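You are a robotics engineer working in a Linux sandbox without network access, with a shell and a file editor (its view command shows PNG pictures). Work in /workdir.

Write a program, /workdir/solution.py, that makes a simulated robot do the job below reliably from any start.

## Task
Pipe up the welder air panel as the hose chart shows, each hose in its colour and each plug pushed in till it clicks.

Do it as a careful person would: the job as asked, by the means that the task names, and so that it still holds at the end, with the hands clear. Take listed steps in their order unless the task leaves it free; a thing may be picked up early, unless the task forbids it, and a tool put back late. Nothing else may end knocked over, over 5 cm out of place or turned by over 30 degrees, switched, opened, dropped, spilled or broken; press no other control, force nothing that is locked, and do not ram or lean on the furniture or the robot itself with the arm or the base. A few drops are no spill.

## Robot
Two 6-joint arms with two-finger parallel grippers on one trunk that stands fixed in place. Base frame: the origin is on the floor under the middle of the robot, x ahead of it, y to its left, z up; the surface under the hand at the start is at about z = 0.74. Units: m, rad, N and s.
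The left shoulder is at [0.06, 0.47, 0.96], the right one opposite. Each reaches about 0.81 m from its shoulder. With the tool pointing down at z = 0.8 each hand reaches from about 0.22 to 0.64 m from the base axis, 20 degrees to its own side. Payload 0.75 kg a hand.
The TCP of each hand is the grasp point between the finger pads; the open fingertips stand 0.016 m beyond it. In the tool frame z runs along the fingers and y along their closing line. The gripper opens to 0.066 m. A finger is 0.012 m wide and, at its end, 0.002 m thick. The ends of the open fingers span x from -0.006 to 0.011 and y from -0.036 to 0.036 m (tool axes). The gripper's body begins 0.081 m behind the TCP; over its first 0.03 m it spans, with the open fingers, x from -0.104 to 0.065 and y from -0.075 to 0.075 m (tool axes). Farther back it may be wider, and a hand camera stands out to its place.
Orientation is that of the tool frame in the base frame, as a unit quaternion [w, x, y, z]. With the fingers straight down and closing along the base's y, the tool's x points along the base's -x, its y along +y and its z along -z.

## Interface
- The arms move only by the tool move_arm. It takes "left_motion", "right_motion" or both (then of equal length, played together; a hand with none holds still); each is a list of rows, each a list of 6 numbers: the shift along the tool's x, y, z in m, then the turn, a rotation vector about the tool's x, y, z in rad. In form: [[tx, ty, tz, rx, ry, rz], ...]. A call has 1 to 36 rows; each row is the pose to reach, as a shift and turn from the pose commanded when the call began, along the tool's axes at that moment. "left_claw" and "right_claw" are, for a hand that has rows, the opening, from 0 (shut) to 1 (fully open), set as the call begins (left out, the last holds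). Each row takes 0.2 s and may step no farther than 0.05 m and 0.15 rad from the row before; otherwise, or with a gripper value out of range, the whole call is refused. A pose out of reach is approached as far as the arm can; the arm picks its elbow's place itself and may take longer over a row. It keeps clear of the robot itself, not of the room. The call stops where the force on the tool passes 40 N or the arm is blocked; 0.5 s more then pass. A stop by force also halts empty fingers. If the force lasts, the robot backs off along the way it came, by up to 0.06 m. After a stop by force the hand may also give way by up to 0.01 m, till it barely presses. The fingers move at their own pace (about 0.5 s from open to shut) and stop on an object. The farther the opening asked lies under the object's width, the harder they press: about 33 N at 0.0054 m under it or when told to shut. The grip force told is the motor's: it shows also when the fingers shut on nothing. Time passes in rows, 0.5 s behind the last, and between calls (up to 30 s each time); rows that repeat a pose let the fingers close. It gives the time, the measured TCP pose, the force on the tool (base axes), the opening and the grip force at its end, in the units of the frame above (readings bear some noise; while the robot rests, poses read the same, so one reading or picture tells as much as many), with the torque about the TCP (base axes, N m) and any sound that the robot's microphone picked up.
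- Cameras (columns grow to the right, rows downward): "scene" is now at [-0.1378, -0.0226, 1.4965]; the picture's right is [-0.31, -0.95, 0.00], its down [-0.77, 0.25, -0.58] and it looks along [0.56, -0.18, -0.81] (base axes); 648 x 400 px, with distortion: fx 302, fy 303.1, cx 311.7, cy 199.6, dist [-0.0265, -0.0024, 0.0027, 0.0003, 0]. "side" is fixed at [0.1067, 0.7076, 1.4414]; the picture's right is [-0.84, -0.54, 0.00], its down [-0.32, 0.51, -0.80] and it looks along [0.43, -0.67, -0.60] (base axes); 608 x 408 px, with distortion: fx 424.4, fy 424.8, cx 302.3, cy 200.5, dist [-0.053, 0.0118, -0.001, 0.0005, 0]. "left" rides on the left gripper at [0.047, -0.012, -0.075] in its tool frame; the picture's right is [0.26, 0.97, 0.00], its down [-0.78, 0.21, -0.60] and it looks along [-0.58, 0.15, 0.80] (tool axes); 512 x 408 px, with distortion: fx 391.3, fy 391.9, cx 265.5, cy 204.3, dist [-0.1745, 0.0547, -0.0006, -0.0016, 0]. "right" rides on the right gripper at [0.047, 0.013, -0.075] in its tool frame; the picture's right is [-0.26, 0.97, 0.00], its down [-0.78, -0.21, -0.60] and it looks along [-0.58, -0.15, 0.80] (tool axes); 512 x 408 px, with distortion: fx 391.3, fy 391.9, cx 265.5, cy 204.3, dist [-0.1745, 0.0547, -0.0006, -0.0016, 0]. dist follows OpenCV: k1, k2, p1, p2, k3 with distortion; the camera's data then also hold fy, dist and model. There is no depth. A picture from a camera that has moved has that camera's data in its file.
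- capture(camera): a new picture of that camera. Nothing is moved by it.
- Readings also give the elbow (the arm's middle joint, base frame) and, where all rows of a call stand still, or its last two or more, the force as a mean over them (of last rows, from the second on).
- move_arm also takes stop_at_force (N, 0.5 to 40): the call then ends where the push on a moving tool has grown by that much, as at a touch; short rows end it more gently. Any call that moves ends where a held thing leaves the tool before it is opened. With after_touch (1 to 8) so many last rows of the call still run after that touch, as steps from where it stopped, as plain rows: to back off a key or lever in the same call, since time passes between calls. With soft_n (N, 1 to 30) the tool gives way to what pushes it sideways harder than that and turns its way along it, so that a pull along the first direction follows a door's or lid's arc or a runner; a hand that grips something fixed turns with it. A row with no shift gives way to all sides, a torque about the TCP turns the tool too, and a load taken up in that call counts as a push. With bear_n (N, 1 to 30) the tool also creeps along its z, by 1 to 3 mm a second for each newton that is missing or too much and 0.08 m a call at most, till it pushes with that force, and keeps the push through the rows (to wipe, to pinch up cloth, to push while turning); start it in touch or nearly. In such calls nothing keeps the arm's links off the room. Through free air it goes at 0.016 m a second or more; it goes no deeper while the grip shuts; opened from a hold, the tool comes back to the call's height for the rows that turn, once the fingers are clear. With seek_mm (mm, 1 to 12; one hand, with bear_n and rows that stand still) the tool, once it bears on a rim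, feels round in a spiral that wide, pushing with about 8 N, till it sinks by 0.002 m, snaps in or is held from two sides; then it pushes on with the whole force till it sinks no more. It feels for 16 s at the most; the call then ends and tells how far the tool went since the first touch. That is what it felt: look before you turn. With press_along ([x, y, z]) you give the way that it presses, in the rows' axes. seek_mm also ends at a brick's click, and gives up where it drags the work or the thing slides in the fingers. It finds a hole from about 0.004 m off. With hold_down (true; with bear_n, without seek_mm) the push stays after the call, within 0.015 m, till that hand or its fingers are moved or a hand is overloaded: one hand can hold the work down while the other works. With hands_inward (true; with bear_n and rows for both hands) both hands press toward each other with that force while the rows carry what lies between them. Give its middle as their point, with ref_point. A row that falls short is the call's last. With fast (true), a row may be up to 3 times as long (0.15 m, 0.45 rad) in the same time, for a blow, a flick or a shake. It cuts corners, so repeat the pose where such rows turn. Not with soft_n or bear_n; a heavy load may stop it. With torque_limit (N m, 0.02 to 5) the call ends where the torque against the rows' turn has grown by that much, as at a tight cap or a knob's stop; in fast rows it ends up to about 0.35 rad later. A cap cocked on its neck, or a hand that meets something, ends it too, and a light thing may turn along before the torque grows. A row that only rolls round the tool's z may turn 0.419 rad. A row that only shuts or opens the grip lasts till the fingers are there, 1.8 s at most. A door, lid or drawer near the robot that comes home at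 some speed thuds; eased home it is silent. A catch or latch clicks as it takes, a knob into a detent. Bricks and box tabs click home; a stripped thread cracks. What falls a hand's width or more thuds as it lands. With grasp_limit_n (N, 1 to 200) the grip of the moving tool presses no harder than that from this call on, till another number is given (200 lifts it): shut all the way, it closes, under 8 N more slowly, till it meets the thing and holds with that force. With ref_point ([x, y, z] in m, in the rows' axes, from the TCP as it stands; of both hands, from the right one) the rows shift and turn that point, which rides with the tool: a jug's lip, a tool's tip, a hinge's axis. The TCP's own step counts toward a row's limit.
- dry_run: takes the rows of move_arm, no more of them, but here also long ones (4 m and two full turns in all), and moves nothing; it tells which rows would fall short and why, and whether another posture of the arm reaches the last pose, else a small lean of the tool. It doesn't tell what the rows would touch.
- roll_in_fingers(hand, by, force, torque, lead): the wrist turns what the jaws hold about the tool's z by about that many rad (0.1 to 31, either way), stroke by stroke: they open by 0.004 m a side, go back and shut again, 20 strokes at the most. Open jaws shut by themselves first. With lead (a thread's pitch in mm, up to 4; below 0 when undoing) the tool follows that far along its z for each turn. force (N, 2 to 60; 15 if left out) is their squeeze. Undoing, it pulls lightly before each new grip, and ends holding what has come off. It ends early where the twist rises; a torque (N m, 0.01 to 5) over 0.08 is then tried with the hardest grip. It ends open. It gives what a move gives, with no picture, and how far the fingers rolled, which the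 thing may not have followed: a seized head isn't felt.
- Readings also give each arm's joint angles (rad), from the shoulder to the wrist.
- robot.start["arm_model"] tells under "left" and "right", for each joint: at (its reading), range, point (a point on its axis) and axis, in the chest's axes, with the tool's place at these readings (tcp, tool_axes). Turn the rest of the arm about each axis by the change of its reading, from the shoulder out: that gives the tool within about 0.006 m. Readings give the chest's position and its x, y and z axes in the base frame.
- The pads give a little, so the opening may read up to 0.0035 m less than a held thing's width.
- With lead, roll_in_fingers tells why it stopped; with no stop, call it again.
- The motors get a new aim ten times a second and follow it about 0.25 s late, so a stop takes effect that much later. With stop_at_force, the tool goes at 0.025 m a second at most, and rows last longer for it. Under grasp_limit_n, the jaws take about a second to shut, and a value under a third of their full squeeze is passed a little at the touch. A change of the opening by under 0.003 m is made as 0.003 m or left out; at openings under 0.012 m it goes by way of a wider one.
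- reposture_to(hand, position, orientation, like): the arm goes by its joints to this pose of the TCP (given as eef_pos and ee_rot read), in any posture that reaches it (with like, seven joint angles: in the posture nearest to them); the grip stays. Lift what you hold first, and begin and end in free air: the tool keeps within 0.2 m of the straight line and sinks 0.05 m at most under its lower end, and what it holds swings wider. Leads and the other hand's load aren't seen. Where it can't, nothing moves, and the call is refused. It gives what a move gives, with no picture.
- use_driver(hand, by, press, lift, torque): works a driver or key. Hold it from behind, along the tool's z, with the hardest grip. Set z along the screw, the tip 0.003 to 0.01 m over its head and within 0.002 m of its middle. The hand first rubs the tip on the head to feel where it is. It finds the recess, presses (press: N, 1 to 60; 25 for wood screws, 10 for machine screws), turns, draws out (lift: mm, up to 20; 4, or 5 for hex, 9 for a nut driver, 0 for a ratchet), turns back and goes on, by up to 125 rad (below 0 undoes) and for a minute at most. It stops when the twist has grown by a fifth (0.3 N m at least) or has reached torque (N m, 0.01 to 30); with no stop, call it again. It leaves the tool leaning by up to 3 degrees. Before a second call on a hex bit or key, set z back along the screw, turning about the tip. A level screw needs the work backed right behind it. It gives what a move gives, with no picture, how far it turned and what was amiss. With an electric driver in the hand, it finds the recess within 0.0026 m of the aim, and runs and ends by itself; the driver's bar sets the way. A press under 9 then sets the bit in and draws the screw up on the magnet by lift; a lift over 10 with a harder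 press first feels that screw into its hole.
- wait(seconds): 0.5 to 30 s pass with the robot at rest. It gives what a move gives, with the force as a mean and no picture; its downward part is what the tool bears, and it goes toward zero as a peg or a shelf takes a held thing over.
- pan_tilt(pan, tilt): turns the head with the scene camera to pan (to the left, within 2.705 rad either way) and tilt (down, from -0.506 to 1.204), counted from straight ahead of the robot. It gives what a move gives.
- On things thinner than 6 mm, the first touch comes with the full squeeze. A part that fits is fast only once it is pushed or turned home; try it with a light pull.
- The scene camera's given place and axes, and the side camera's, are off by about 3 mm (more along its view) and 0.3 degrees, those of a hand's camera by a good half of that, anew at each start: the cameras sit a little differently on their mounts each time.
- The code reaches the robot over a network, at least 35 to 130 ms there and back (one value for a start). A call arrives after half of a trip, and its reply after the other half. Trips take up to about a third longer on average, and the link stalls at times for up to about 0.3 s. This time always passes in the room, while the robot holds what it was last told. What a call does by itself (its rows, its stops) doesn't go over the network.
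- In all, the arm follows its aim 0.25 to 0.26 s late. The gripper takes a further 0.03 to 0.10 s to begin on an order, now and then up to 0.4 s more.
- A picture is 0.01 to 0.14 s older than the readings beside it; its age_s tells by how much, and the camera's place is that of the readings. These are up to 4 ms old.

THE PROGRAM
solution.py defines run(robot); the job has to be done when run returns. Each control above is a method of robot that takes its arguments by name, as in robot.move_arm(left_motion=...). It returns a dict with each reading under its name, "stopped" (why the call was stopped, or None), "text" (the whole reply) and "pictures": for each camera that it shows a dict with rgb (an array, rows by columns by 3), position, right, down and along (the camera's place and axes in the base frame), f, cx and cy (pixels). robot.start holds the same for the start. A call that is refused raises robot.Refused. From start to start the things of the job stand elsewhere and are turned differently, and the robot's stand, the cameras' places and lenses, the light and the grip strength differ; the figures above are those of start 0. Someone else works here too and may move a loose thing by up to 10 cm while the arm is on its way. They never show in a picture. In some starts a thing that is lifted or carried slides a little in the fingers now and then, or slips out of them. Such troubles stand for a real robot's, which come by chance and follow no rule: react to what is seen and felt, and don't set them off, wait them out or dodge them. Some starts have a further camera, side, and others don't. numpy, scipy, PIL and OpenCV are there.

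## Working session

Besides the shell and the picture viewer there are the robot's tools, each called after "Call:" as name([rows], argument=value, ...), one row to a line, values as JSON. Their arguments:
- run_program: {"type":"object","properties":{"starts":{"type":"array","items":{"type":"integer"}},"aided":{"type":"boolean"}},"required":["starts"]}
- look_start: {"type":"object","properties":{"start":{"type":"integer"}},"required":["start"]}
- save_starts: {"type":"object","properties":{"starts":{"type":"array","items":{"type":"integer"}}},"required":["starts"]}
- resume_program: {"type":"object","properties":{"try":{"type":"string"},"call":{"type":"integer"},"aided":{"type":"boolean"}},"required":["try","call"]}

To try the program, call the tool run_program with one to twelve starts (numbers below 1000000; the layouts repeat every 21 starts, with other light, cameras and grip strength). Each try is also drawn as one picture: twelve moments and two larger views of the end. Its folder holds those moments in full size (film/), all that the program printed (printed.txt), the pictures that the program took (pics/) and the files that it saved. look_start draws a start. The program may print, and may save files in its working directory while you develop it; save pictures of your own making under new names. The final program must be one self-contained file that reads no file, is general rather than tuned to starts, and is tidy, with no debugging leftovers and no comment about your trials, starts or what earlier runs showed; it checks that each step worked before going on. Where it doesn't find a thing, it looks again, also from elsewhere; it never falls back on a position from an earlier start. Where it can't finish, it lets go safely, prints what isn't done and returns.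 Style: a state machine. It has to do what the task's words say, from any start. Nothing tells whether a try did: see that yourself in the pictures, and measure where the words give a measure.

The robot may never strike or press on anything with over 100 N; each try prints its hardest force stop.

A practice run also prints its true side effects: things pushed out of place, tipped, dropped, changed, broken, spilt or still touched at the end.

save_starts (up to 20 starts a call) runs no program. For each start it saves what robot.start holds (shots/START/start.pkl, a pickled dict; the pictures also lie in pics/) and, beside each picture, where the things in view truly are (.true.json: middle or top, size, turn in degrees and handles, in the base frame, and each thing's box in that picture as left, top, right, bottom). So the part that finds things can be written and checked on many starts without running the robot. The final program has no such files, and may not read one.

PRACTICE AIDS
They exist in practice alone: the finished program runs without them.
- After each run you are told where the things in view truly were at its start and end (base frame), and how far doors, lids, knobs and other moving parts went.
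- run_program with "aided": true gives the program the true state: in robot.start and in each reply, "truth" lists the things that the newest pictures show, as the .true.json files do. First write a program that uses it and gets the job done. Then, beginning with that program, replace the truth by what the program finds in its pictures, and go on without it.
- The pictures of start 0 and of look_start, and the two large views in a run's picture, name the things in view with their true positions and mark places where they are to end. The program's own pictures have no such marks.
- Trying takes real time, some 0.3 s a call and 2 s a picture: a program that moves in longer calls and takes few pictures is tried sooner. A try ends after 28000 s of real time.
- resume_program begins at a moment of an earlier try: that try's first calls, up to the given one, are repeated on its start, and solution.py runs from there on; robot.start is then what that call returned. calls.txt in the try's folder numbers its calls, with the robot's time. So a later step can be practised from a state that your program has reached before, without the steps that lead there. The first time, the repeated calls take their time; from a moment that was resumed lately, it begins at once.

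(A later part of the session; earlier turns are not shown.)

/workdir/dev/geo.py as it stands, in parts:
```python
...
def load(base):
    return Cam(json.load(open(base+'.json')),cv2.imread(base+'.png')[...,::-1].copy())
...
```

View /workdir/pics/end.png

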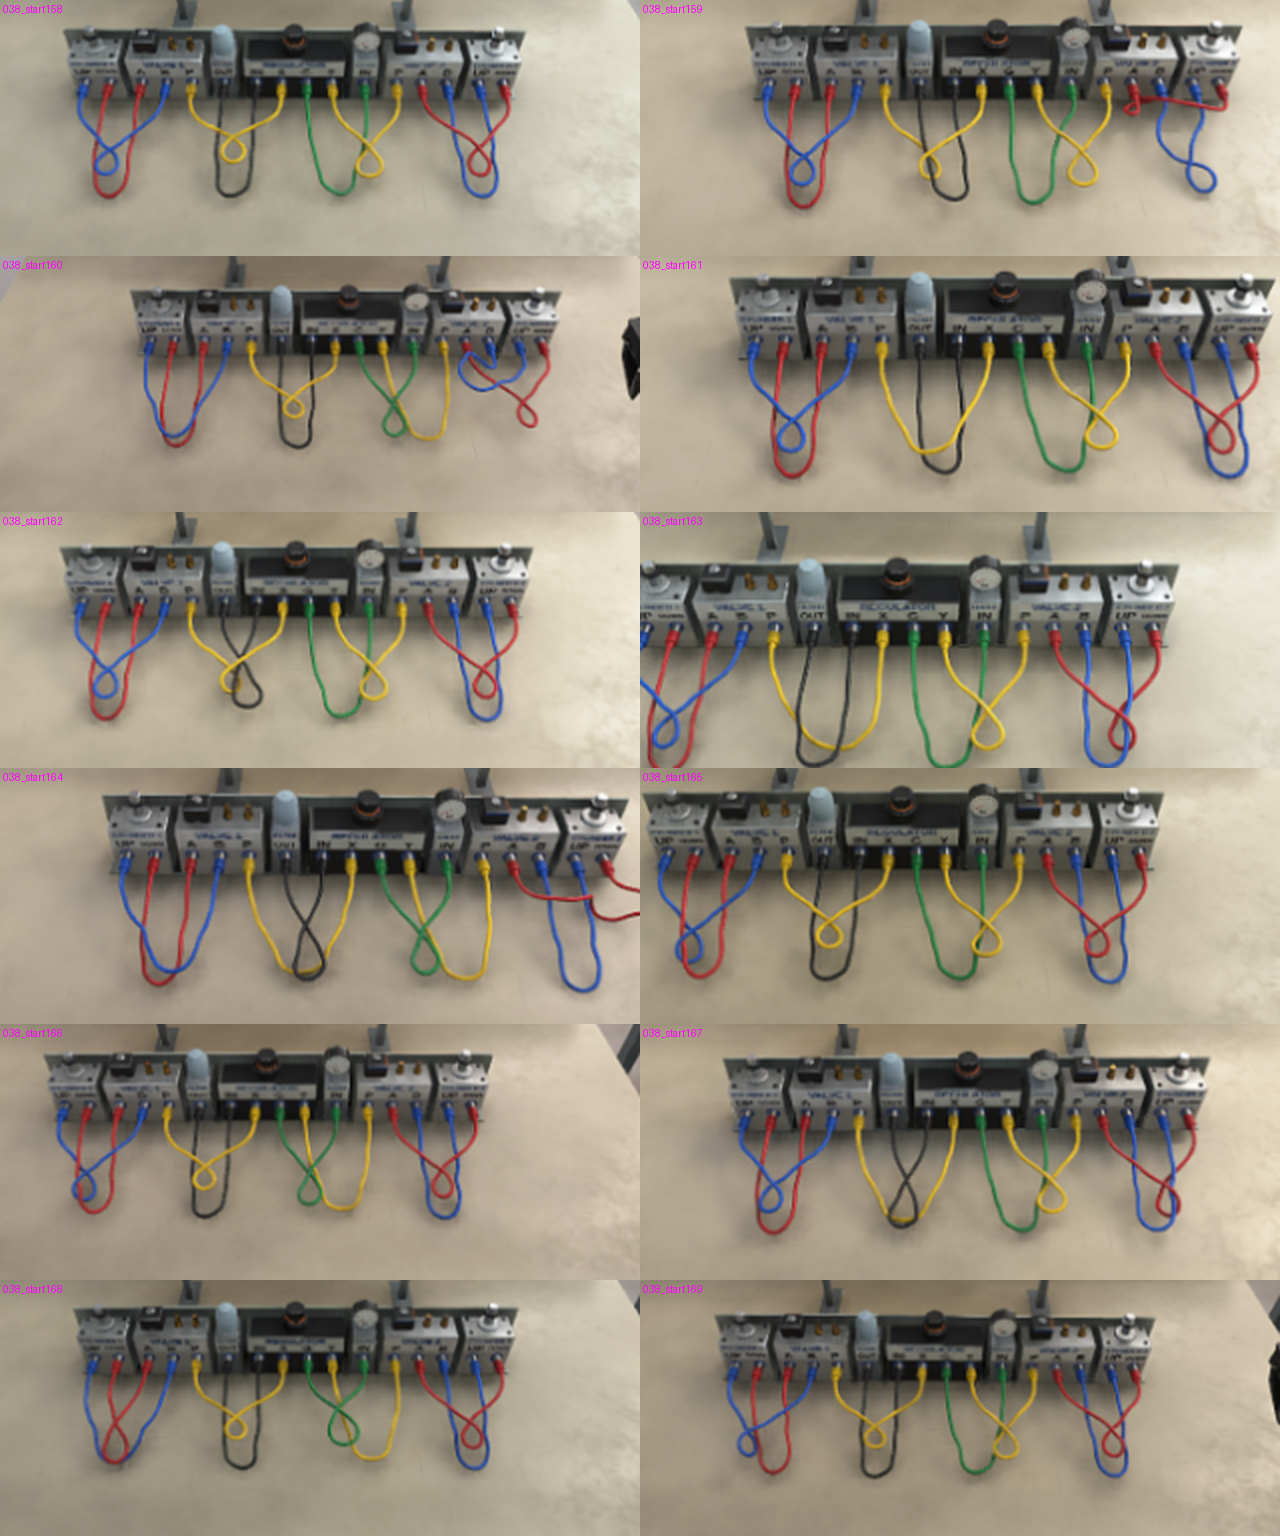

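```bash
cd /workdir && cat > dev/closeups.py <<'P'
import sys,glob,json
import numpy as np
from PIL import Image, ImageDraw
runs=sys.argv[1:]
tiles=[]
for r in runs:
    fs=sorted(glob.glob(f'/workdir/runs/{r}/pics/*_right.png'),key=lambda f:int(f.split('/')[-1].split('_')[0]))[-6:]
    info=[(json.load(open(f[:-4]+'.json')),f) for f in fs]
    def y(d):
        p=d.get('position') or d.get('pos'); return p[1]
    f=min(info,key=lambda e:y(e[0]))[1]
    im=Image.open(f).convert('RGB').resize((426,340),Image.LANCZOS)
    ImageDraw.Draw(im).text((3,3),r+' '+f.split('/')[-1],fill=(255,0,255)); tiles.append(im)
S=Image.new('RGB',(426*3,340*((len(tiles)+2)//3)))
for k,t in enumerate(tiles): S.paste(t,(426*(k%3),340*(k//3)))
S.save('/workdir/pics/close.png')
P
python dev/closeups.py $(cd runs; ls -d 038_*)
```

```text
(no output)
```

View /workdir/pics/close.png

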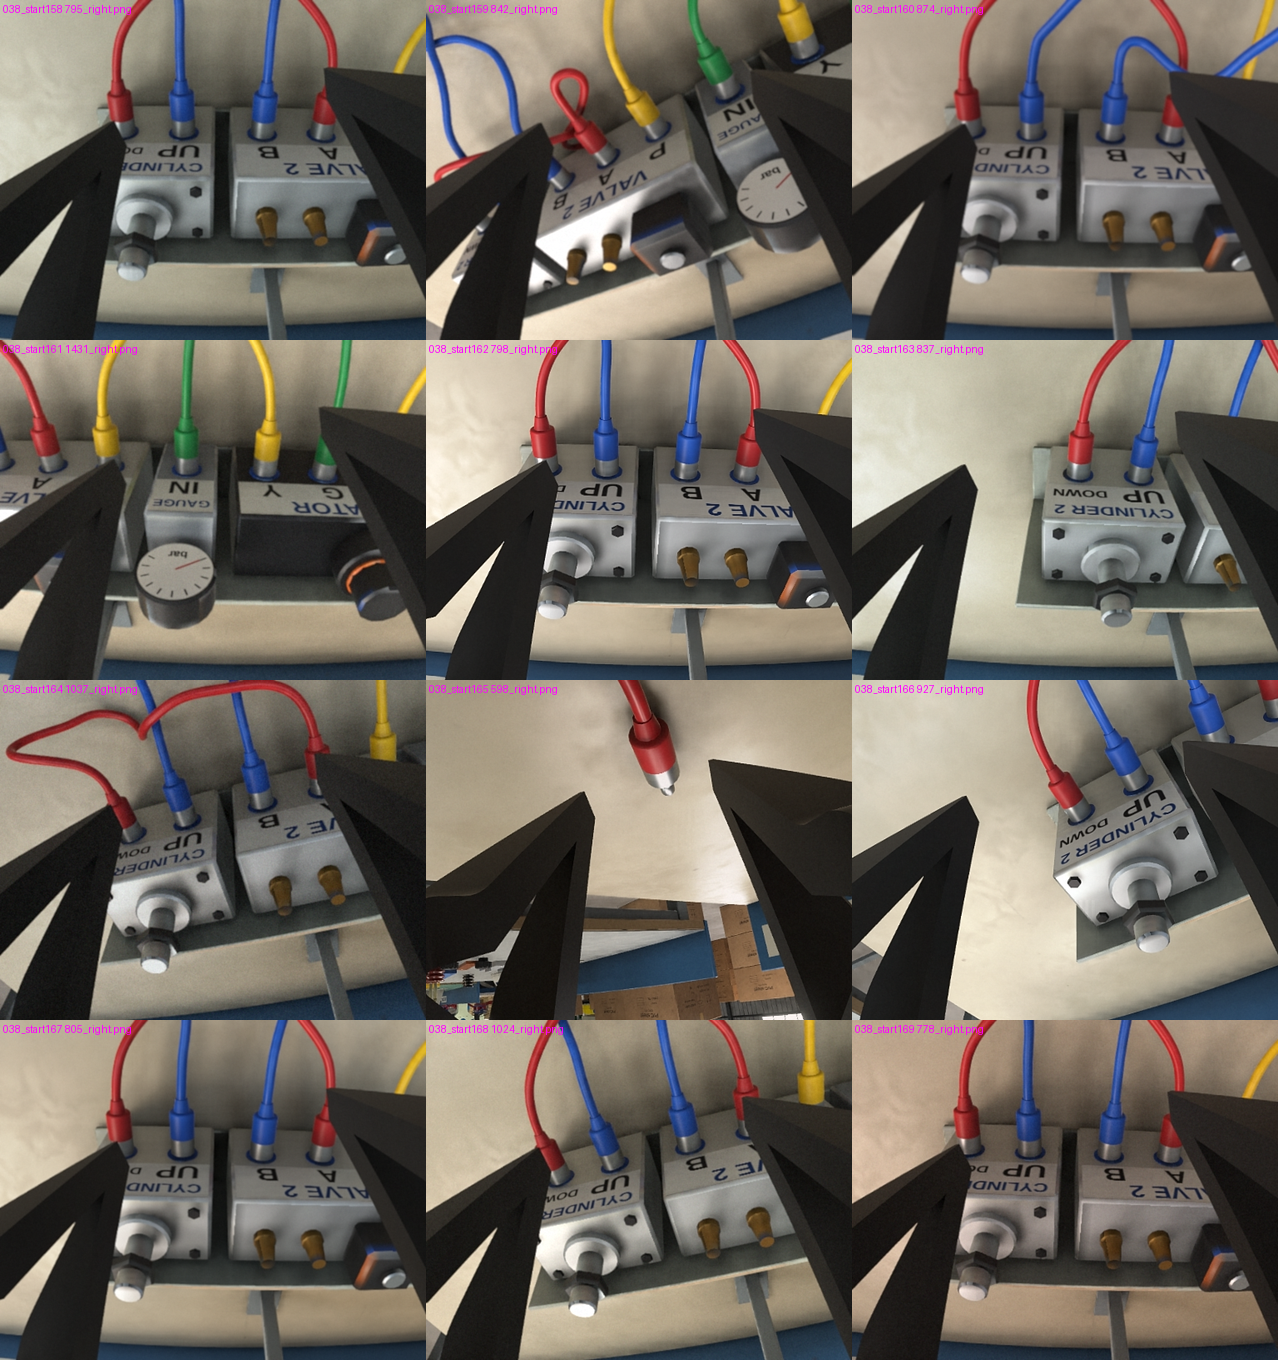

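```bash
cd /workdir && python - <<'P'
import glob
from PIL import Image, ImageDraw
tiles=[]
for r,n in (('038_start159',8),('038_start161',8),('038_start165',8)):
    fs=sorted(glob.glob(f'runs/{r}/pics/*.png'),key=lambda f:int(f.split('/')[-1].split('_')[0]))[-n:]
    for f in fs:
        im=Image.open(f).convert('RGB').resize((320,255),Image.LANCZOS)
        ImageDraw.Draw(im).text((3,3),r[-3:]+' '+f.split('/')[-1],fill=(255,0,255)); tiles.append(im)
S=Image.new('RGB',(1280,255*6))
for k,t in enumerate(tiles): S.paste(t,(320*(k%4),255*(k//4)))
S.save('pics/close.png')
P
```

```text
(no output)
```

View /workdir/runs/038_start161/film.png

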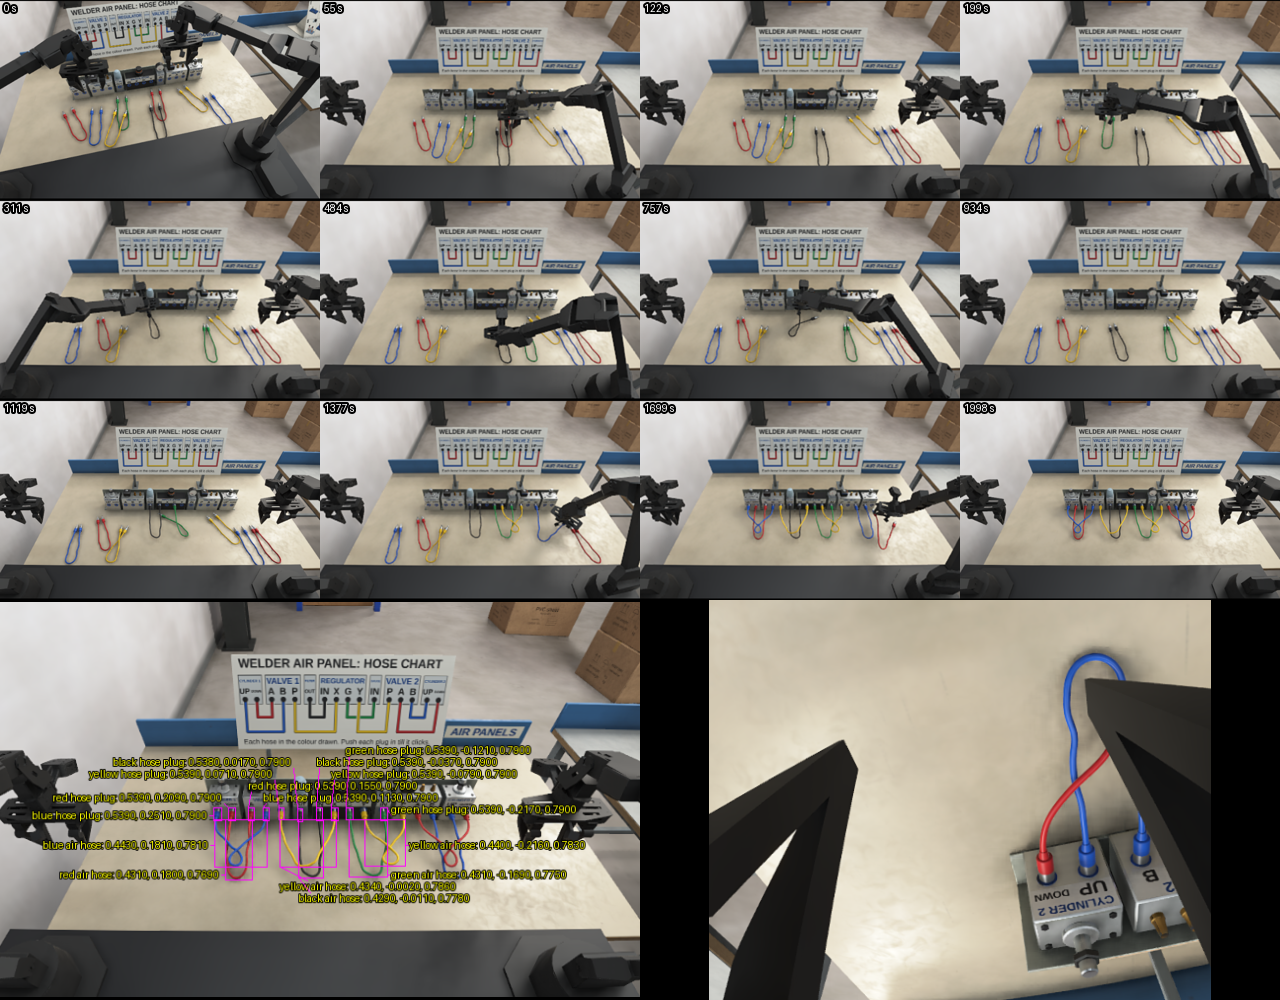

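View /workdir/pics/close.png

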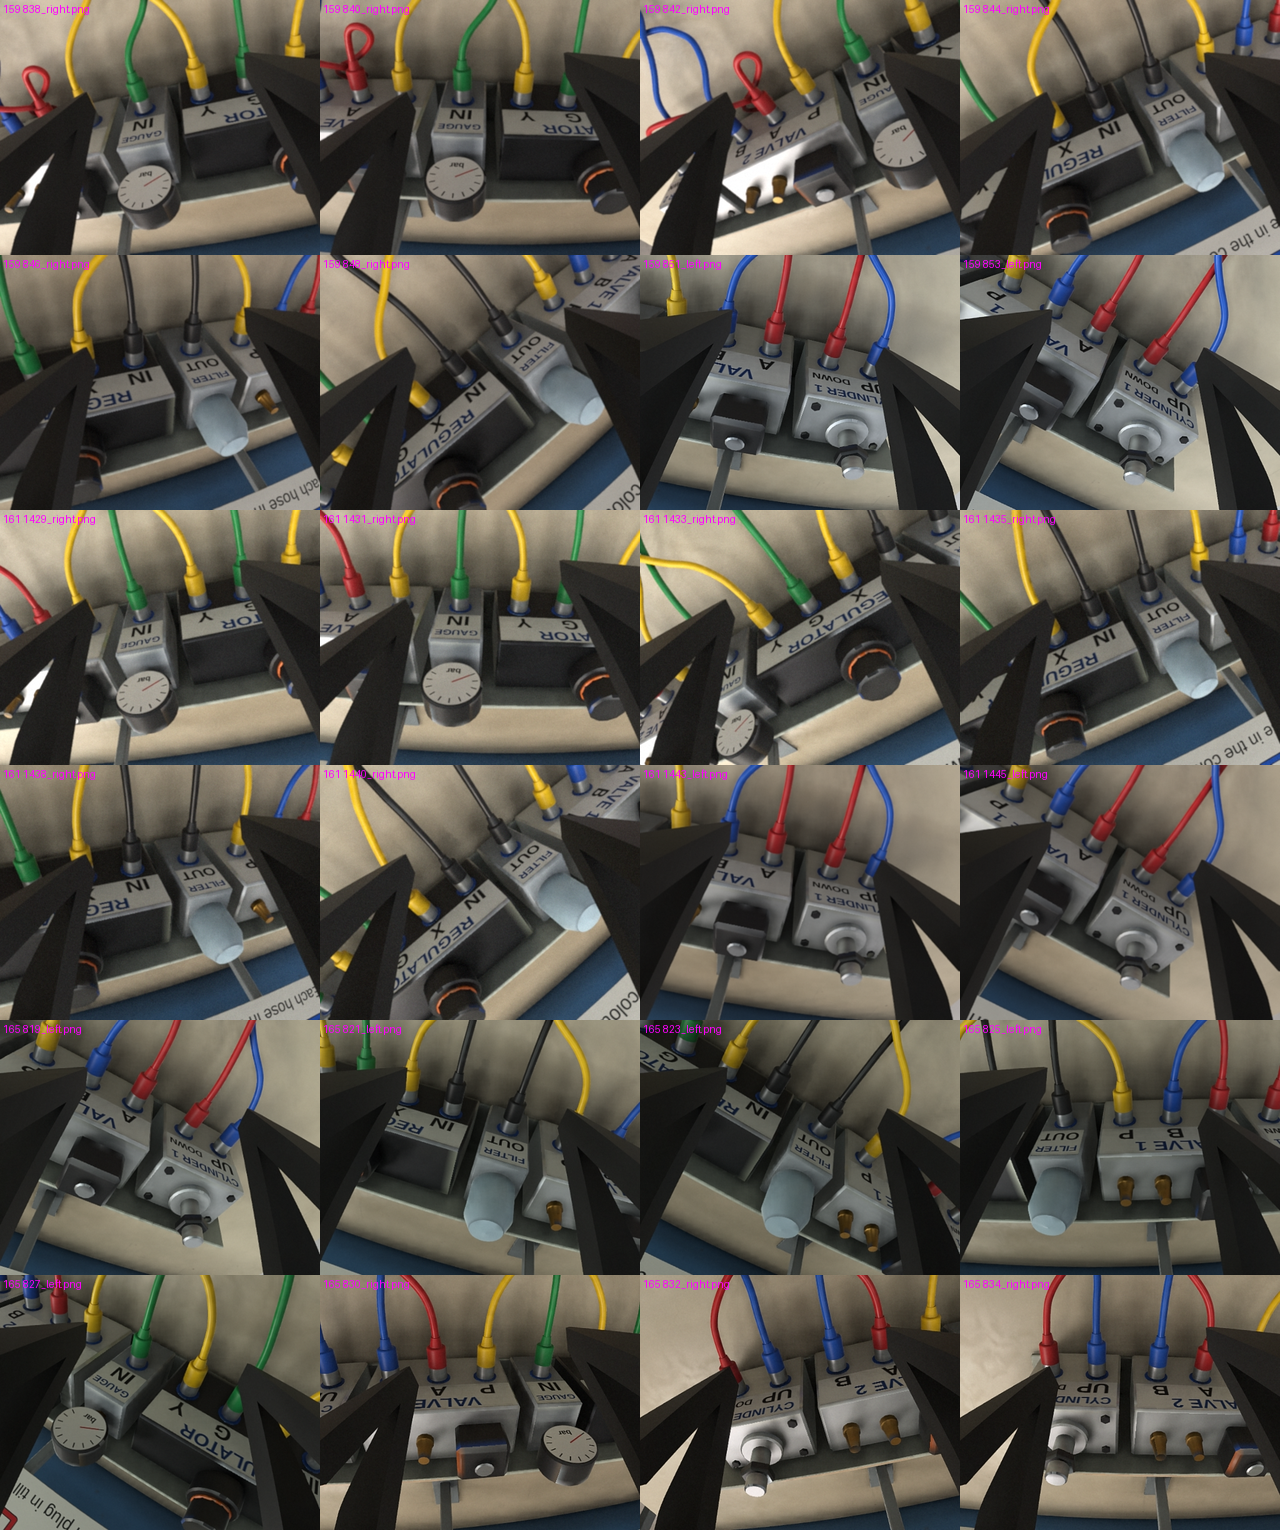

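```bash
cd /workdir && cat src/d_plan.py
```

```text
# ---------------------------------------------------------------- planning a grasp

# The point of a plug's axis by which it is held, and where that lies in tool axes.
GRIP_STATION, GRIP = -7 * MM, np.array([2 * MM, 0, 12.4 * MM])
# The fingers' opening around a plug that rolls about, one that lies still, one in a tight spot, and a hose there.
WIDE_OPENING, GRIP_OPENING, TIGHT_OPENING, HOSE_OPENING = 44 * MM, 27 * MM, 21 * MM, 17 * MM
# What the opening reads when the fingers press on a sleeve, and how much that may vary.
GRIP_GAP, GRIP_PLAY = 14.5 * MM, 0.8 * MM
# The height of a plug's axis as it is carried over the others.
CARRY_Z = TABLE_Z + 85 * MM
RIGID = 2.0


def hold(axis, tilt, roll=0.0):
    """The tool's axes over a thing that points along axis, the fingers leaning forward by tilt."""
    return upright(axis) @ turn([roll, 0, 0]) @ turn([0, -tilt, 0]) @ np.diag([-1.0, 1, -1])


def backed(tool, distance):
    return shifted(tool, -distance * tool[:3, 2])


def grip_pose(plug, tilt, roll=0.0, skew=0.0):
    axes = turn(UP * skew) @ hold(plug.axis, tilt, roll)
    return pose(axes, plug.at(GRIP_STATION) - axes @ GRIP)


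def port_pose(panel, port, held, depth, roll):
    """The tool's pose that has the held plug on the port's axis, its tip this deep inside."""
    axes = panel.frame[:3, :3] @ turn([roll, 0, 0]) @ held.axes().T
    return pose(axes, panel.ports[port] + depth * panel.inward - axes @ held.at(TIP))


def park_pose(arm):
    return pose(hold(AHEAD, 0), (0.30, 0.47 * arm.side, 0.97))


def raised(arm, tool, height, branch):
    """The tool's pose at this height, its wrist drawn toward the shoulder as far as the arm's reach demands."""
    high = shifted(tool, (height - tool[2, 3]) * UP)
    away = unit((high[:3, 3] - arm.chain.shoulder) * [1, 1, 0])
    options = [pose(turn(lean * np.cross(away, UP)) @ high[:3, :3], high[:3, 3] - 0.25 * lean * away)
               for lean in np.arange(0, 0.55, 0.06)]
    costs = [strain(arm, [option], branch) + 2 * index for index, option in enumerate(options)]
    return options[np.argmin(costs)] if min(costs) < np.inf else tool


def view_pose(arm, point, distance, yaw=0.0):
    """An easy pose from which the hand's camera sees a point from this distance, after what it costs."""
    sight = place(arm.mount, distance * unit(np.array([0, -0.16, 1])))
    options = []
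    for tilt, roll in itertools.product((-0.2, 0, 0.2), np.linspace(-0.45, 0.45, 7)):
        axes = hold(heading(yaw), tilt, roll)
        tool = pose(axes, point - axes @ sight)
        options.append((strain(arm, [tool], 1) + (tilt / 0.2) ** 2 + (roll / 0.3) ** 2, tool))
    return min(options, key=lambda option: option[0])


def strain(arm, tools, branch):
    """How awkward the worst of these poses is for the arm."""
    worst = 0.0
    for tool in tools:
        joints = arm.solve(tool, branch)
        if joints is None:
            return np.inf
        excess = [(0.5 - abs(joints[4])) / 0.12, (1.15 - joints[2]) / 0.22, (abs(joints[3]) - 1.7) / 0.4,
                  (abs(joints[5]) - 2.4) / 0.3, (joints[1] - 1.05) / 0.08, (joints[2] - 2.6) / 0.15,
                  (tool[2, 3] < 0.87) * (0.25 - backed(tool, 0.1)[0, 3]) / 0.01, (0.24 - tool[0, 3]) / 0.01]
        worst = max(worst, np.sum(np.maximum(excess, 0) ** 2))
    return worst


def balls(points, radius, weight):
    """Obstacles as rows of (x, y, z, radius, how bad a touch is)."""
    return np.column_stack([points, np.tile([radius, weight], (len(points), 1))])


def panel_balls(panel):
    profile = [(0, -0.03), (0, -0.015), (0, 0), (0, 0.015), (0, 0.03), (0, 0.048), (0.008, 0.065), (0.008, 0.083),
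               (0.008, 0.1), (0.03, 0.1), (0.06, 0.1), (0.13, 0.15), (0.13, 0.2), (0.13, 0.25)]
    points = [(x, y, z) for x, z in profile for y in np.arange(-0.385, 0.386, 0.007)]
    points += itertools.product(np.arange(0.01, PANEL_DEPTH, 0.01), (-0.39, 0.39), np.arange(-0.045, 0.1, 0.015))
    return balls(place(panel.frame, points), 0.0, RIGID)


def plug_balls(plug, seated):
    body = balls([plug.at(along * MM) for along in (-15, -8, 0, 8)], PLUG_RADIUS, RIGID if seated else 0.8)
    lengths = np.arange(-24, -85, -6) * MM
    strand = plug.seam + lengths[:, None] * plug.axis
    strand[:, 2] = np.maximum(strand[:, 2] - 5 * (lengths - BOOT_END) ** 2, TABLE_Z + 3 * MM)
    nipple = balls([plug.at(along * MM) for along in (18, 25)], 3.5 * MM, 0.8)
    return np.vstack([body, nipple, balls(strand, 3.5 * MM, 0.25)])


def hovering_balls(strand):
    """The traced hose of a seated plug, which gives way the more, the farther it is from the boot."""
    rows = balls(strand[:, :3], HOSE_RADIUS, 0)
    rows[:, 4] = np.interp(np.arange(1, len(rows) + 1) * HOSE_STEP, (0.025, 0.05, 0.08), (1.9, 1, 0.3))
    return rows


def crowding(tool, opening, obstacles):
    """How badly the gripper meets the obstacles, or catches them, when it closes on a plug from this opening."""
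    x, y, z = ((obstacles[:, :3] - tool[:3, 3]) @ tool[:3, :3]).T
    y, rise = np.abs(y) - opening / 2, np.clip((17 * MM - z) / (67 * MM), 0, 1.5)
    edgewise = np.max([-3 * MM - 19 * MM * rise - x, x - 7 * MM - 13 * MM * rise, z - 17 * MM], axis=0)
    fingers = np.maximum(edgewise, y - 1.5 * MM - 28.5 * MM * rise)
    body = np.max([-0.104 - x, x - 0.065, y + opening / 2 - 0.075, z + 0.081], axis=0)
    clearance = np.minimum(fingers, body) - obstacles[:, 3]
    if np.any((clearance < 0.5 * MM) & (obstacles[:, 4] >= RIGID)):
        return np.inf
    caught = np.maximum(edgewise, y) < 2 * MM + np.minimum(obstacles[:, 3], HOSE_RADIUS)
    touches = obstacles[:, 4] * (np.clip(4 * MM - clearance, 0, 9 * MM) / (2.5 * MM)) ** 2
    return np.max(touches, initial=0) + min(caught @ np.where(obstacles[:, 3] > 0, 12, 4), 28)


def plan_insertion(arm, branch, held, panel, port, obstacles):
    """The best roll about the port's axis with which to push the held plug in, after its cost."""
    options = []
    for roll in np.linspace(-0.48, 0.48, 9):
        ready, home = (port_pose(panel, port, held, depth, roll) for depth in (-0.03, SEATED_DEPTH))
        cost = strain(arm, [ready, home, backed(home, 0.04)], branch) + (roll / 0.25) ** 2
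        options.append((cost + crowding(home, TIGHT_OPENING, obstacles) if cost < np.inf else cost, roll))
    return min(options)


class Grasp(typing.NamedTuple):
    """A way to take a plug; skew turns the fingers from its heading, and they turn it along as they close.

    With a leash, the fingers take the hose that far behind the sleeve, as if a plug lay there.
    """

    cost: float
    arm: Arm
    branch: int
    tilt: float
    roll: float
    skew: float
    opening: float
    target: Plug
    leash: float = 0.0

    @property
    def on_bench(self):
        return bool(self.target.at(GRIP_STATION)[2] < REST_Z + (14 if self.leash else 6) * MM)

    def pose(self):
        """The tool's pose; on the bench, the fingertips go down to just over it."""
        tool = grip_pose(self.target, self.tilt, self.roll, self.skew)
        if not self.on_bench:
            return shifted(tool, -11 * MM * UP) if self.leash else tool
        tips = [place(tool, (FINGER + [0, self.opening / 2, 0]) * [1, side, 1])[:, 2].min() for side in (-1, 1)]
        return shifted(tool, (TABLE_Z + 1.2 * MM - min(tips)) * UP)

    def way_in(self):
        """The poses by which the fingers come close, and those through which they then feel for the bench.

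        In a tight spot they come down behind the sleeve and slide forward, so that they cannot land on a plug.
        """
        tool, touching = self.pose(), (4, 1.5, -0.5) + (-2.5, -4) * self.on_bench
        if self.on_bench and not self.leash and self.opening < GRIP_OPENING:
            coming = [shifted(tool, MM * (up * UP - back * self.target.axis)) for back, up in ((44, 21), (22, 10), (6, 6))]
        else:
            coming, touching = [backed(tool, 0.025), backed(tool, 0.015)], (8,) + touching
        return coming, [backed(tool, back * MM) for back in touching]

    def costed(self, obstacles):
        """The same, with the cost of the arm's posture and of what is in the way."""
        tool = self.pose()
        cost = self.cost + crowding(tool, self.opening, obstacles)
        if cost < np.inf:
            cost += strain(self.arm, [tool, backed(tool, 0.04), shifted(tool, 0.07 * UP)], self.branch)
        return self._replace(cost=cost)


def plan_grasps(arms, plug, panel, port, obstacles, restless):
    """The ways to take the plug, each costed together with pushing it into its port."""
    lying = plug.seam[2] < TABLE_Z + 3 * PLUG_RADIUS
    rolls = np.linspace(-1, 1, 5) * (0.12 if lying else 0.48)
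    skews = (0,) if panel.depth(plug, port) > 0 else (0, -0.2, 0.2, -0.4, 0.4, -0.6, 0.6)
    openings = {WIDE_OPENING: 0, GRIP_OPENING: 3, TIGHT_OPENING: 5} if restless else {GRIP_OPENING: 0, TIGHT_OPENING: 1.5}
    nearby = obstacles[np.linalg.norm(obstacles[:, :2] - plug.seam[:2], axis=1) < 0.2]
    grasps = []
    for arm, branch, tilt in itertools.product(arms, (1, -1), np.arange(0.25, 0.86, 0.1)):
        held = plug.moved(np.linalg.inv(grip_pose(plug, tilt)))
        cost = min(plan_insertion(arm, branch, held, panel, port, obstacles)[0], 14)
        cost += ((tilt - 0.58) / 0.17) ** 2 + (branch < 0)
        for roll, skew, opening in itertools.product(rolls, skews, openings):
            extra = (roll / rolls[-1]) ** 2 + (skew / 0.17) ** 2 + openings[opening]
            grasps.append(Grasp(cost + extra, arm, branch, tilt, roll, skew, opening + 0.025 * abs(skew), plug).costed(nearby))
    return grasps


def leashes(arm, colour, spot, cost, leash, openings, obstacles):
    """The ways to take a hose at a spot, given as point and heading; the openings come in the order of their liking."""
    axis = heading(spot[3])
    target = Plug(colour, spot[:3] + (PLUG_RADIUS - HOSE_RADIUS) * UP - GRIP_STATION * axis, axis)
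    nearby = obstacles[np.linalg.norm(obstacles[:, :2] - spot[:2], axis=1) < 0.3]
    return [Grasp(cost + (tilt / 0.3) ** 2 + (skew / 0.3) ** 2 + 1.5 * rank, arm, 1, tilt, 0.0, skew,
                  opening + 0.012 * abs(skew), target, leash).costed(nearby)
            for tilt, skew, (rank, opening) in itertools.product((0, 0.25, 0.5), (0, -0.4, 0.4), enumerate(openings))]


def plan_leashes(arm, plug, strand, obstacles):
    """The ways to take the traced hose behind a plug, where it shows well."""
    grasps = []
    for index in range(3, len(strand)):
        along = index * HOSE_STEP
        doubt = np.interp(strand[index - 2:index + 1, 4].mean(), (0.2, 0.45), (20, 0))
        doubt += np.interp(strand[:index, 4].mean(), (0.2, 0.45), (10, 0)) + ((along - RELAY_LEASH) / 0.04) ** 2
        grasps += leashes(arm, plug.colour, strand[index - 1], doubt, along + GRIP_STATION - BOOT_END,
                          (GRIP_OPENING, HOSE_OPENING), obstacles)
    return grasps


def plan_fetches(arm, colour, spots, panel, obstacles):
    """The ways to take a stray hose at these spots, best where it is near the robot and far from the panel."""
    ahead, sideways, _ = panel.local(spots[:, :3]).T
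    costs = (ahead - np.abs(sideways) / 2) / 0.015
    return [grasp for spot, cost in zip(spots, costs - costs.min()) for flip in (0, np.pi) for grasp in
            leashes(arm, colour, spot + [0, 0, 0, flip], cost, MM, (WIDE_OPENING, GRIP_OPENING, HOSE_OPENING), obstacles)]


def centred(view, target, reach):
    """A leash's target, moved sideways by up to reach onto the hose as a close picture shows it."""
    axes, shifts = upright(target.axis), np.arange(-reach, reach + MM / 2, MM)
    points = target.at(GRIP_STATION) - (PLUG_RADIUS - HOSE_RADIUS) * UP + shifts[:, None] * axes[:, 1]
    yaws = np.full(len(shifts), np.arctan2(axes[1, 0], axes[0, 0]))
    shown = np.mean([ridge([view], target.colour, points + along * MM * axes[:, 0], yaws) for along in (-4, 0, 4)], axis=0)
    shown = ndimage.gaussian_filter1d(shown, 1.2, mode="nearest") - (0.4 * shifts / reach) ** 2
    return target.moved(pose(position=shifts[shown.argmax()] * axes[:, 1]))


def holding(held, plug, lift):
    """The tool's pose that has the held plug this far over the place of another."""
    axes = upright(plug.axis) @ held.axes().T
    return pose(axes, plug.seam + lift * UP - axes @ held.seam)


def laying(arm, plug):
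    """The hold with which to lay a leashed plug down here: the present one, or another tilt if that is easier."""
    options = [(0, arm.held)]
    for tilt, cost in ((0, 0), (0.2, 2), (0.4, 4)):
        axes = hold(AHEAD, tilt).T @ arm.held.axes().T
        options.append((cost, arm.held.moved(pose(axes, GRIP - axes @ GRIP))))
    return min(options, key=lambda option: option[0] + strain(arm, [holding(option[1], plug, 0)], arm.branch))[1]


def relay_path(arm, panel, goal, landing):
    """The poses that lift a hose clear of the bench, and lay it down with its plugs at goal and landing.

    The other plug hangs below and comes down first; the hand then draws back and aside.
    """
    plug, (back, lane, _) = arm.held.moved(arm.tool), panel.local(goal.seam)
    side = np.sign((landing.seam - goal.seam) @ panel.left)
    spots = [Plug(plug.colour, plug.seam - (panel.local(plug.seam)[0] + 0.1) * panel.inward, plug.axis)]
    spots += [lying(panel, plug.colour, back + ahead, lane + side * aside)
              for ahead, aside in ((0.07, 0.08), (0.08, 0.08), (0.06, 0.05), (0.03, 0.005), (0, 0))]
    held = laying(arm, goal)
    tools = [holding(held, spot, lift) for spot, lift in zip(spots, (0.27, 0.27, 0.175, 0.125, 0.065, 5 * MM))]
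    return [shifted(arm.tool, 0.04 * UP)] + [raised(arm, tool, tool[2, 3], arm.branch) for tool in tools[:3]] + tools[3:]


# ---------------------------------------------------------------- planning the order

# The lanes in which a hose may be laid out of the way, how far from the panel its plugs then lie,
# and how far behind the boot it is best held for that.
LANES, LANE_DISTANCE, RELAY_LEASH = np.arange(-0.5, 0.51, 0.04), 0.14, 0.08


class End:
    """One end of a hose: the port that it is meant for, and what is known of its plug.

    It is fresh while nothing was moved since it was seen, and stirred from a grasp of its hose until it is seen.
    It is tried while it may stick in its port, and clicked from its latch's click until it is touched or seen to be out.
    It is restless once it was seen to roll about, tangled once it was given up until its hose is laid anew,
    and recalled while it is to be pulled out of its port again.
    It is laid from when its hose was laid anew until it is sought, and caught if it had then stayed behind.
    Snags are the setbacks since its hose was last laid anew, and attempts the points at which it was grasped.
    """

    def __init__(self, colour, port, panel):
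        self.colour, self.port, self.partner = colour, port, None
        self.plug = lying(panel, colour, -0.12, Panel.SIDEWAYS[port])
        self.seated = self.fresh = self.stirred = self.tried = self.clicked = False
< truncated lines 286-311 >
... set_back(self):
        self.setbacks, self.snags = self.setbacks + 1, self.snags + 1

    def reopen(self, pushes):
        """Takes a seated end up again, as one that was pushed so often in vain."""
        self.seated, self.fresh, self.tried, self.pushes = False, False, True, pushes

    def repeats(self, grasp):
        """How often it was grasped at about this point before."""
        point = grasp.target.at(GRIP_STATION)
        return sum(max(1 - np.linalg.norm(point - attempt) / 0.04, 0) for attempt in self.attempts)

    @property
    def expected(self):
        """Where to look for its plug: a lost one lies near the hose's other plug."""
        return self.partner.plug if self.lost and not self.partner.lost else self.plug

    @property
    def shunned(self):
        """Whether its hose is better lifted by the other end: a plug that is caught comes free only by its own."""
        return self.tangled if self.caught == self.partner.caught else self.partner.caught

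    @property
    def waiting(self):
        return not self.seated and self.setbacks <= PATIENCE


class Step(typing.NamedTuple):
    """How to begin a loose hose: this end's plug goes into a port or, without one, to a goal on the bench.

    The hose's other plug is expected to come to lie at landing.
    """

    end: End
    port: typing.Optional[int]
    goal: Plug
    landing: Plug
    arm: typing.Optional[Arm] = None


def lying(panel, colour, ahead, sideways, yaw=0.0):
    """A plug on the bench, placed in the panel's frame."""
    return Plug(colour, np.append(place(panel.frame, (ahead, sideways, 0))[:2], REST_Z), turn(UP * yaw) @ panel.inward)


def trailing(panel, colour, port, spread, least=0.0):
    """How a hose's loose plug lies when it is this far to the left of the port that holds the other one."""
    distance = np.interp(abs(spread), (0.075, 0.135, 0.18), (0.028, 0.075, 0.15))
    yaw = np.sign(spread) * np.interp(abs(spread), (0.045, 0.1, 0.135, 0.18), (0, 0.52, 0.78, 1.2))
    return lying(panel, colour, -max(distance, least), Panel.SIDEWAYS[port] + spread, yaw)


def course(first, second):
    """Points of the bench over which the hose with these two plugs runs."""
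    share = np.linspace(0, 1, 48)[:, None]
    weights = np.hstack([(1 - share) ** 3, 3 * (1 - share) ** 2 * share, 3 * (1 - share) * share ** 2, share ** 3])
    curves = [weights @ [first.seam, first.at(-leg), second.at(-leg), second.seam] for leg in np.arange(0.05, 0.3, 0.02)]
    curve = min(curves, key=lambda points: abs(np.linalg.norm(np.diff(points, axis=0), axis=1).sum() - HOSE_LENGTH))
    return np.vstack([first.at(TIP), first.at(BARREL_END), curve, second.at(BARREL_END), second.at(TIP)])


def gaps(points, courses):
    """How near each course comes to these points, as seen from above."""
    return cdist(points[:, :2], np.vstack(courses)[:, :2]).min(0).reshape(len(courses), -1).min(1)


def closeness(points, courses, reach):
    """For each course, from 0 to 1, how near it comes to these points."""
    return np.clip(1 - gaps(points, courses) / reach, 0, 1) ** 2


def body(plug):
    return np.linspace(plug.at(SLEEVE_END), plug.at(TIP), 6)


def postures(arms, plug, rolls=(0.08,)):
    """The strain of holding the plug, for each of the arms' usual ways to do so, with the best of these rolls."""
    return np.array([min(strain(arm, [grip_pose(plug, tilt, -arm.side * roll)], branch) + (roll / 0.3) ** 2 for roll in rolls)
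                     + (branch < 0) for arm in arms for tilt in (0.4, 0.6, 0.8) for branch in (1, -1)])


def port_postures(arms, panel, port):
    return postures(arms, panel.seated(None, port), (-0.3, 0, 0.24, 0.48))


def leash_strain(arm, plug, lifts):
    """The strain of holding the hose behind a plug at these heights."""
    tools = [grip_pose(plug.moved(pose(position=(BOOT_END - length) * plug.axis)), tilt)
             for length in (0.045, RELAY_LEASH) for tilt in (0, 0.35)]
    return min(strain(arm, [shifted(tool, lift * UP) for lift in lifts], 1) for tool in tools)


def stretch(first, second):
    """How awkward it is to bring a plug from one place to another, from the postures at both."""
    return min(np.maximum(first, second).min(), 25)


class Planner:
    """Plans the order of the loose hoses, and which of them are first laid into another lane.

    A piped hose hovers over the bench, so no plug may come to be taken from under or close beside one.
    A loose hose is not moved while another lies across it, nor laid near the other one of its colour.
    Each hose has a lie: its present one, or a lane. A choice names the lie of every loose hose.
    """

    def __init__(self, ends, crossings, panel, arms):
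        self.panel, self.arms = panel, arms
        hoses = [(end, end.partner) for end in ends if end.port < end.partner.port]
        self.hoses = [hose for hose in hoses if all(end.waiting for end in hose)]
        self.lies = [[end.plug for end in hose] for hose in self.hoses]
        self.lies += [[lying(panel, None, -LANE_DISTANCE, lane + side * 0.012) for side in (1, -1)] for lane in LANES]
        begun = [hose for hose in hoses if hose not in self.hoses]
        piped = [[panel.seated(end.colour, end.port) for end in hose] for hose in self.hoses]
        piped += [[end.plug for end in hose] for hose in begun]
        self.taken = np.array([[-1, -1]] * len(self.lies) + [[end.port for end in hose] for hose in self.hoses + begun])
        self.courses = [course(*plugs) for plugs in self.lies + piped]
        self.hovers = np.arange(len(self.courses)) >= len(self.lies)
        self.fixed = np.arange(len(self.lies) + len(self.hoses), len(self.courses))
        self.overlaps = np.array([closeness(points, self.courses, 0.04) for points in self.courses])
        self.burdens = self.weigh(crossings)
        self.in_port = [port_postures(arms, panel, port) for port in range(len(panel.ports))]
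        self.in_lie = [[postures(arms, plug) for plug in lie] for lie in self.lies]
        self.on_leash = [[{arm: leash_strain(arm, plug, (0, 0.04 if plug.colour else 0.15)) for arm in arms} for plug in lie]
                         for lie in self.lies]
        for name in ("trailing", "at_foot", "routes", "relay", "order"):
            setattr(self, name, functools.cache(getattr(self, name)))

    def weigh(self, crossings):
        """For each loose hose, from 0 to 2, how much more each other one lies across it than under it."""
        count = len(self.hoses)
        counts, colours = np.zeros((count, count)), np.array([hose[0].colour for hose in self.hoses])
        for *pair, point in crossings:
            upper, lower = (np.where(colours == colour, gaps(point[None], self.courses[:count]), np.inf) for colour in pair)
            counts[lower.argmin(), upper.argmin()] += max(upper.min(), lower.min()) < 0.05
        return np.clip(counts - counts.T, 0, 2)

    def trailing(self, port, spread):
        plug = trailing(self.panel, None, port, spread)
        return plug, postures(self.arms, plug), closeness(body(plug), self.courses, 0.085)

    def at_foot(self, port, side):
        """For each course, the share of the panel's foot to this side of a port at which it bars the fingers."""
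        plugs = [lying(self.panel, None, -0.045, Panel.SIDEWAYS[port] + side * spread) for spread in (0.03, 0.06, 0.09, 0.12)]
        return np.mean([np.interp(gaps(body(plug), self.courses), (0.028, 0.048), (1, 0)) for plug in plugs], axis=0)

    def side(self, lie, first):
        """To which side of this one of its plugs the other one lies: 1 for left, -1 for right."""
        plug, other = self.lies[lie][first], self.lies[lie][1 - first]
        return 1 if (other.seam - plug.seam) @ upright(plug.axis)[:, 1] > 0 else -1

    def routes(self, index, lie):
        """The ways to begin a hose from a lie: steps, their own costs, and what each other course adds to them.

        The other plug slides forward in its lane, or rolls on to the panel's foot. If its port is on the
        far side of the first, the legs will cross, so the ports in between should be piped by then.
        """
        steps, costs, tables, panel = [], [], [], self.panel
        ports = sorted(end.port for end in self.hoses[index])
        inside = np.any((self.taken > ports[0]) & (self.taken < ports[1]), axis=1)
        for (first, end), (port, other_port) in itertools.product(enumerate(self.hoses[index]), (ports, ports[::-1])):
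            plug, other, side = self.lies[lie][first], self.lies[lie][1 - first], self.side(lie, first)
            apart, crossed = side * (other.seam - panel.ports[port]) @ panel.left, side * (other_port - port) > 0
            landing, on_landing, beside = self.trailing(port, side * np.interp(apart, (0, 0.2), (0.04, 0.13)).round(2))
            steps.append(Step(end, port, panel.seated(end.colour, port), Plug(end.colour, landing.seam, landing.axis)))
            cramped = np.clip(2 - np.linalg.norm(plug.seam - other.seam) / 0.017, 0, 1)
            remote = np.interp(panel.local(np.array([plug.seam, other.seam]))[:, 0].min(), (-0.27, -0.21), (18, 0))
            costs.append(stretch(self.in_lie[lie][first], self.in_port[port])
                         + stretch(on_landing, self.in_port[other_port])
                         + np.interp(apart, (-0.05, 0.025, 0.06, 0.12, 0.25, 0.5), (16, 7, 3, 0, 0, 10))
                         + crossed * (1.5 + 8 * inside.sum()) + cramped + remote
                         + (lie == index) * (3 * end.snags + 2 * end.lost + 20 * (end.tangled or end.partner.tangled)))
            sweep = np.linspace(other.seam, landing.seam, 12)
            tables.append(closeness(body(plug), self.courses, 0.055) * np.where(self.hovers, 18, 5)
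                          + beside * np.where(self.hovers, 14, 3)
                          + self.at_foot(port, side) * np.where(self.hovers, 9, 0.5)
                          + closeness(sweep, self.courses, 0.03) * np.where(self.hovers, 4, 2)
                          + self.overlaps[lie] * np.where(self.hovers, 2, 1) - 8 * crossed * inside)
        return steps, np.array(costs), np.array(tables)

    def relay(self, index, lie):
        """The best way to lay a hose into a lane, after its cost."""
        options, hose = [], self.hoses[index]
        twins = [end.plug for other in self.hoses for end in other if other is not hose and end.colour == hose[0].colour]
        for (first, end), arm in itertools.product(enumerate(hose), self.arms):
            second = int(self.side(index, first) > 0)
            goal, landing = (Plug(end.colour, self.lies[lie][k].seam, self.panel.inward) for k in (second, 1 - second))
            cost = 3 + 4 * end.relays + 0.5 * end.snags + 4 * end.shunned + 4 * end.lost
            cost += np.linalg.norm(goal.seam - end.plug.seam) / 0.3
            cost += self.on_leash[index][first][arm] + self.on_leash[lie][second][arm]
            cost += sum(np.interp(np.linalg.norm(goal.seam - twin.seam), (0.1, 0.2), (5, 0)) for twin in twins)
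            options.append((cost, Step(end, None, goal, landing, arm)))
        return min(options, key=lambda option: option[0])

    def order(self, choice):
        """The cost of a choice with the best order of piping, and the step that this order begins with."""
        count = len(choice)
        each, subsets = np.arange(count), np.arange(2 ** count)
        done, moved, costs = subsets >> each[:, None] & 1, each != choice, []
        burdens = self.burdens * ~moved
        for index, lie in enumerate(choice):
            _, own, table = self.routes(index, lie)
            others = (each != index)[:, None]
            loose = table[:, choice] + 4 * burdens[index] * ~moved[index]
            cost = loose @ (others * (1 - done)) + table[:, len(self.lies) + each] @ (others * done)
            costs.append(np.where(done[index], np.inf, cost + (own + table[:, self.fixed].sum(1))[:, None]))
        costs, rest = np.array(costs), np.zeros(len(subsets))
        for _ in each:
            totals = costs + 0.99 * rest[subsets | 1 << each[:, None]][:, None]
            rest = np.append(totals.min((0, 1))[:-1], 0)
        index, first = np.unravel_index(totals[..., 0].argmin(), totals.shape[:2])

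        final, present = (self.overlaps[np.ix_(choice, lies)] * (1 - np.eye(count)) for lies in (choice, each))
        clashes = final[moved].sum() + np.minimum(present, present.T)[moved].sum()
        relays = sum(self.relay(index, choice[index])[0] for index in each[moved]) + 8 * burdens[moved].sum()
        return rest[0] + relays + 5 * clashes, self.routes(index, choice[index])[0][first]

    def next_step(self):
        """Searches the choices, with one relay more each round, and gives the first step of the best."""
        count = len(self.hoses)
        best = tuple(range(count))
        beam = [best]
        for _ in range(min(count, 5)):
            wider = {choice[:index] + (lie,) + choice[index + 1:] for choice in beam for index in range(count)
                     for lie in range(count, len(self.lies)) if self.relay(index, lie)[0] < 30}
            beam = sorted(sorted(wider), key=lambda choice: self.order(choice)[0])[:10]
            best = min([best] + beam, key=lambda choice: self.order(choice)[0])
        moved = [index for index in range(count) if best[index] != index]
        if not moved:
            return self.order(best)[1]
        index = min(moved, key=lambda index: np.delete(self.overlaps[best[index], :count], index).sum()
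                    + 2 * self.burdens[index, moved].sum())
        return self.relay(index, best[index])[1]


def plan_rest(arm, end, panel, arms, others, obstacles, chance):
    """A free place on the bench for the held plug.

    With the hose's other plug in its port, it rolls back to the panel's foot the less, the farther it is swung aside.
    """
    home = port_postures(arms, panel, end.port)
    courses = [course(other.plug, other.partner.plug) for other in others]
    weights = [16 if other.seated or other.partner.seated else 5 for other in others]
    options = []
    for spread, least in itertools.product(np.arange(-0.18, 0.19, 0.01), (0.07, 0.1, 0.13)):
        if end.partner.seated:
            plug = trailing(panel, end.colour, end.partner.port, spread, least)
            cost = np.interp(abs(spread), (0, 0.05, 0.11, 0.16), (14, 6, 3, 0))
        else:
            plug = lying(panel, end.colour, -least, Panel.SIDEWAYS[end.port] + spread / 2)
            cost = (0.13 - least) / 0.015
        tool = holding(arm.held, plug, 2 * MM)
        cost += strain(arm, [tool, shifted(tool, 0.07 * UP)], arm.branch) + min(crowding(tool, 0.035, obstacles), 60)
        cost += stretch(postures(arms, plug), home) + closeness(body(plug), courses, 0.07) @ weights
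        cost += abs((tool - arm.tool)[1, 3]) / 0.06 + min(end.setbacks, 3) * chance.random()
        options.append((cost, plug))
    return min(options, key=lambda option: option[0])[1]
```

```bash
cd /workdir && python - <<'P'
import glob,json
from PIL import Image, ImageDraw
def key(f): return int(f.split('/')[-1].split('_')[0])
fs=sorted(glob.glob('runs/038_start161/pics/*.png'),key=key)
print(len(fs), json.load(open(fs[20][:-4]+'.json')).keys())
caps=[l.split() for l in open('runs/038_start161/calls.txt') if 'capture' in l]
print(len(caps), caps[:3],[key(f) for f in fs[:8]])
P
```

```text
257 dict_keys(['position', 'right', 'down', 'along', 'f', 'cx', 'cy', 'fy', 'dist', 'model', 'age_s'])
253 [['4', '5.0', 's', 'capture'], ['6', '6.5', 's', 'capture'], ['8', '10.2', 's', 'capture']] [0, 0, 0, 0, 4, 6, 9, 12]
```

```bash
cd /workdir && cat > dev/span.py <<'P'
import glob,json,sys
from PIL import Image, ImageDraw
def key(f): return int(f.split('/')[-1].split('_')[0])
run,t0,t1,step=sys.argv[1],float(sys.argv[2]),float(sys.argv[3]),int(sys.argv[4])
fs=[f for f in sorted(glob.glob(f'/workdir/runs/{run}/pics/*.png'),key=key) if key(f)>0]
caps=[l.split() for l in open(f'/workdir/runs/{run}/calls.txt') if 'capture' in l]
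sel=[(f,c) for f,c in zip(fs,caps) if t0<=float(c[1])<=t1][::step]
W,H,C=213,170,6
if len(sel)<=16: W,H,C=320,255,4
S=Image.new('RGB',(W*C,H*((len(sel)+C-1)//C)))
for k,(f,c) in enumerate(sel):
    im=Image.open(f).convert('RGB').resize((W,H),Image.LANCZOS)
    ImageDraw.Draw(im).text((3,3),f"#{c[0]} {c[1]}s {f.split('_')[-1][0]}",fill=(255,0,255)); S.paste(im,(W*(k%C),H*(k//C)))
S.save('/workdir/pics/a.png'); print(len(sel))
P
python dev/span.py 038_start161 285 760 1
```

```text
74
```

```bash
cd /workdir && python dev/span.py 038_start161 285 1000 3
```

```text
34
```

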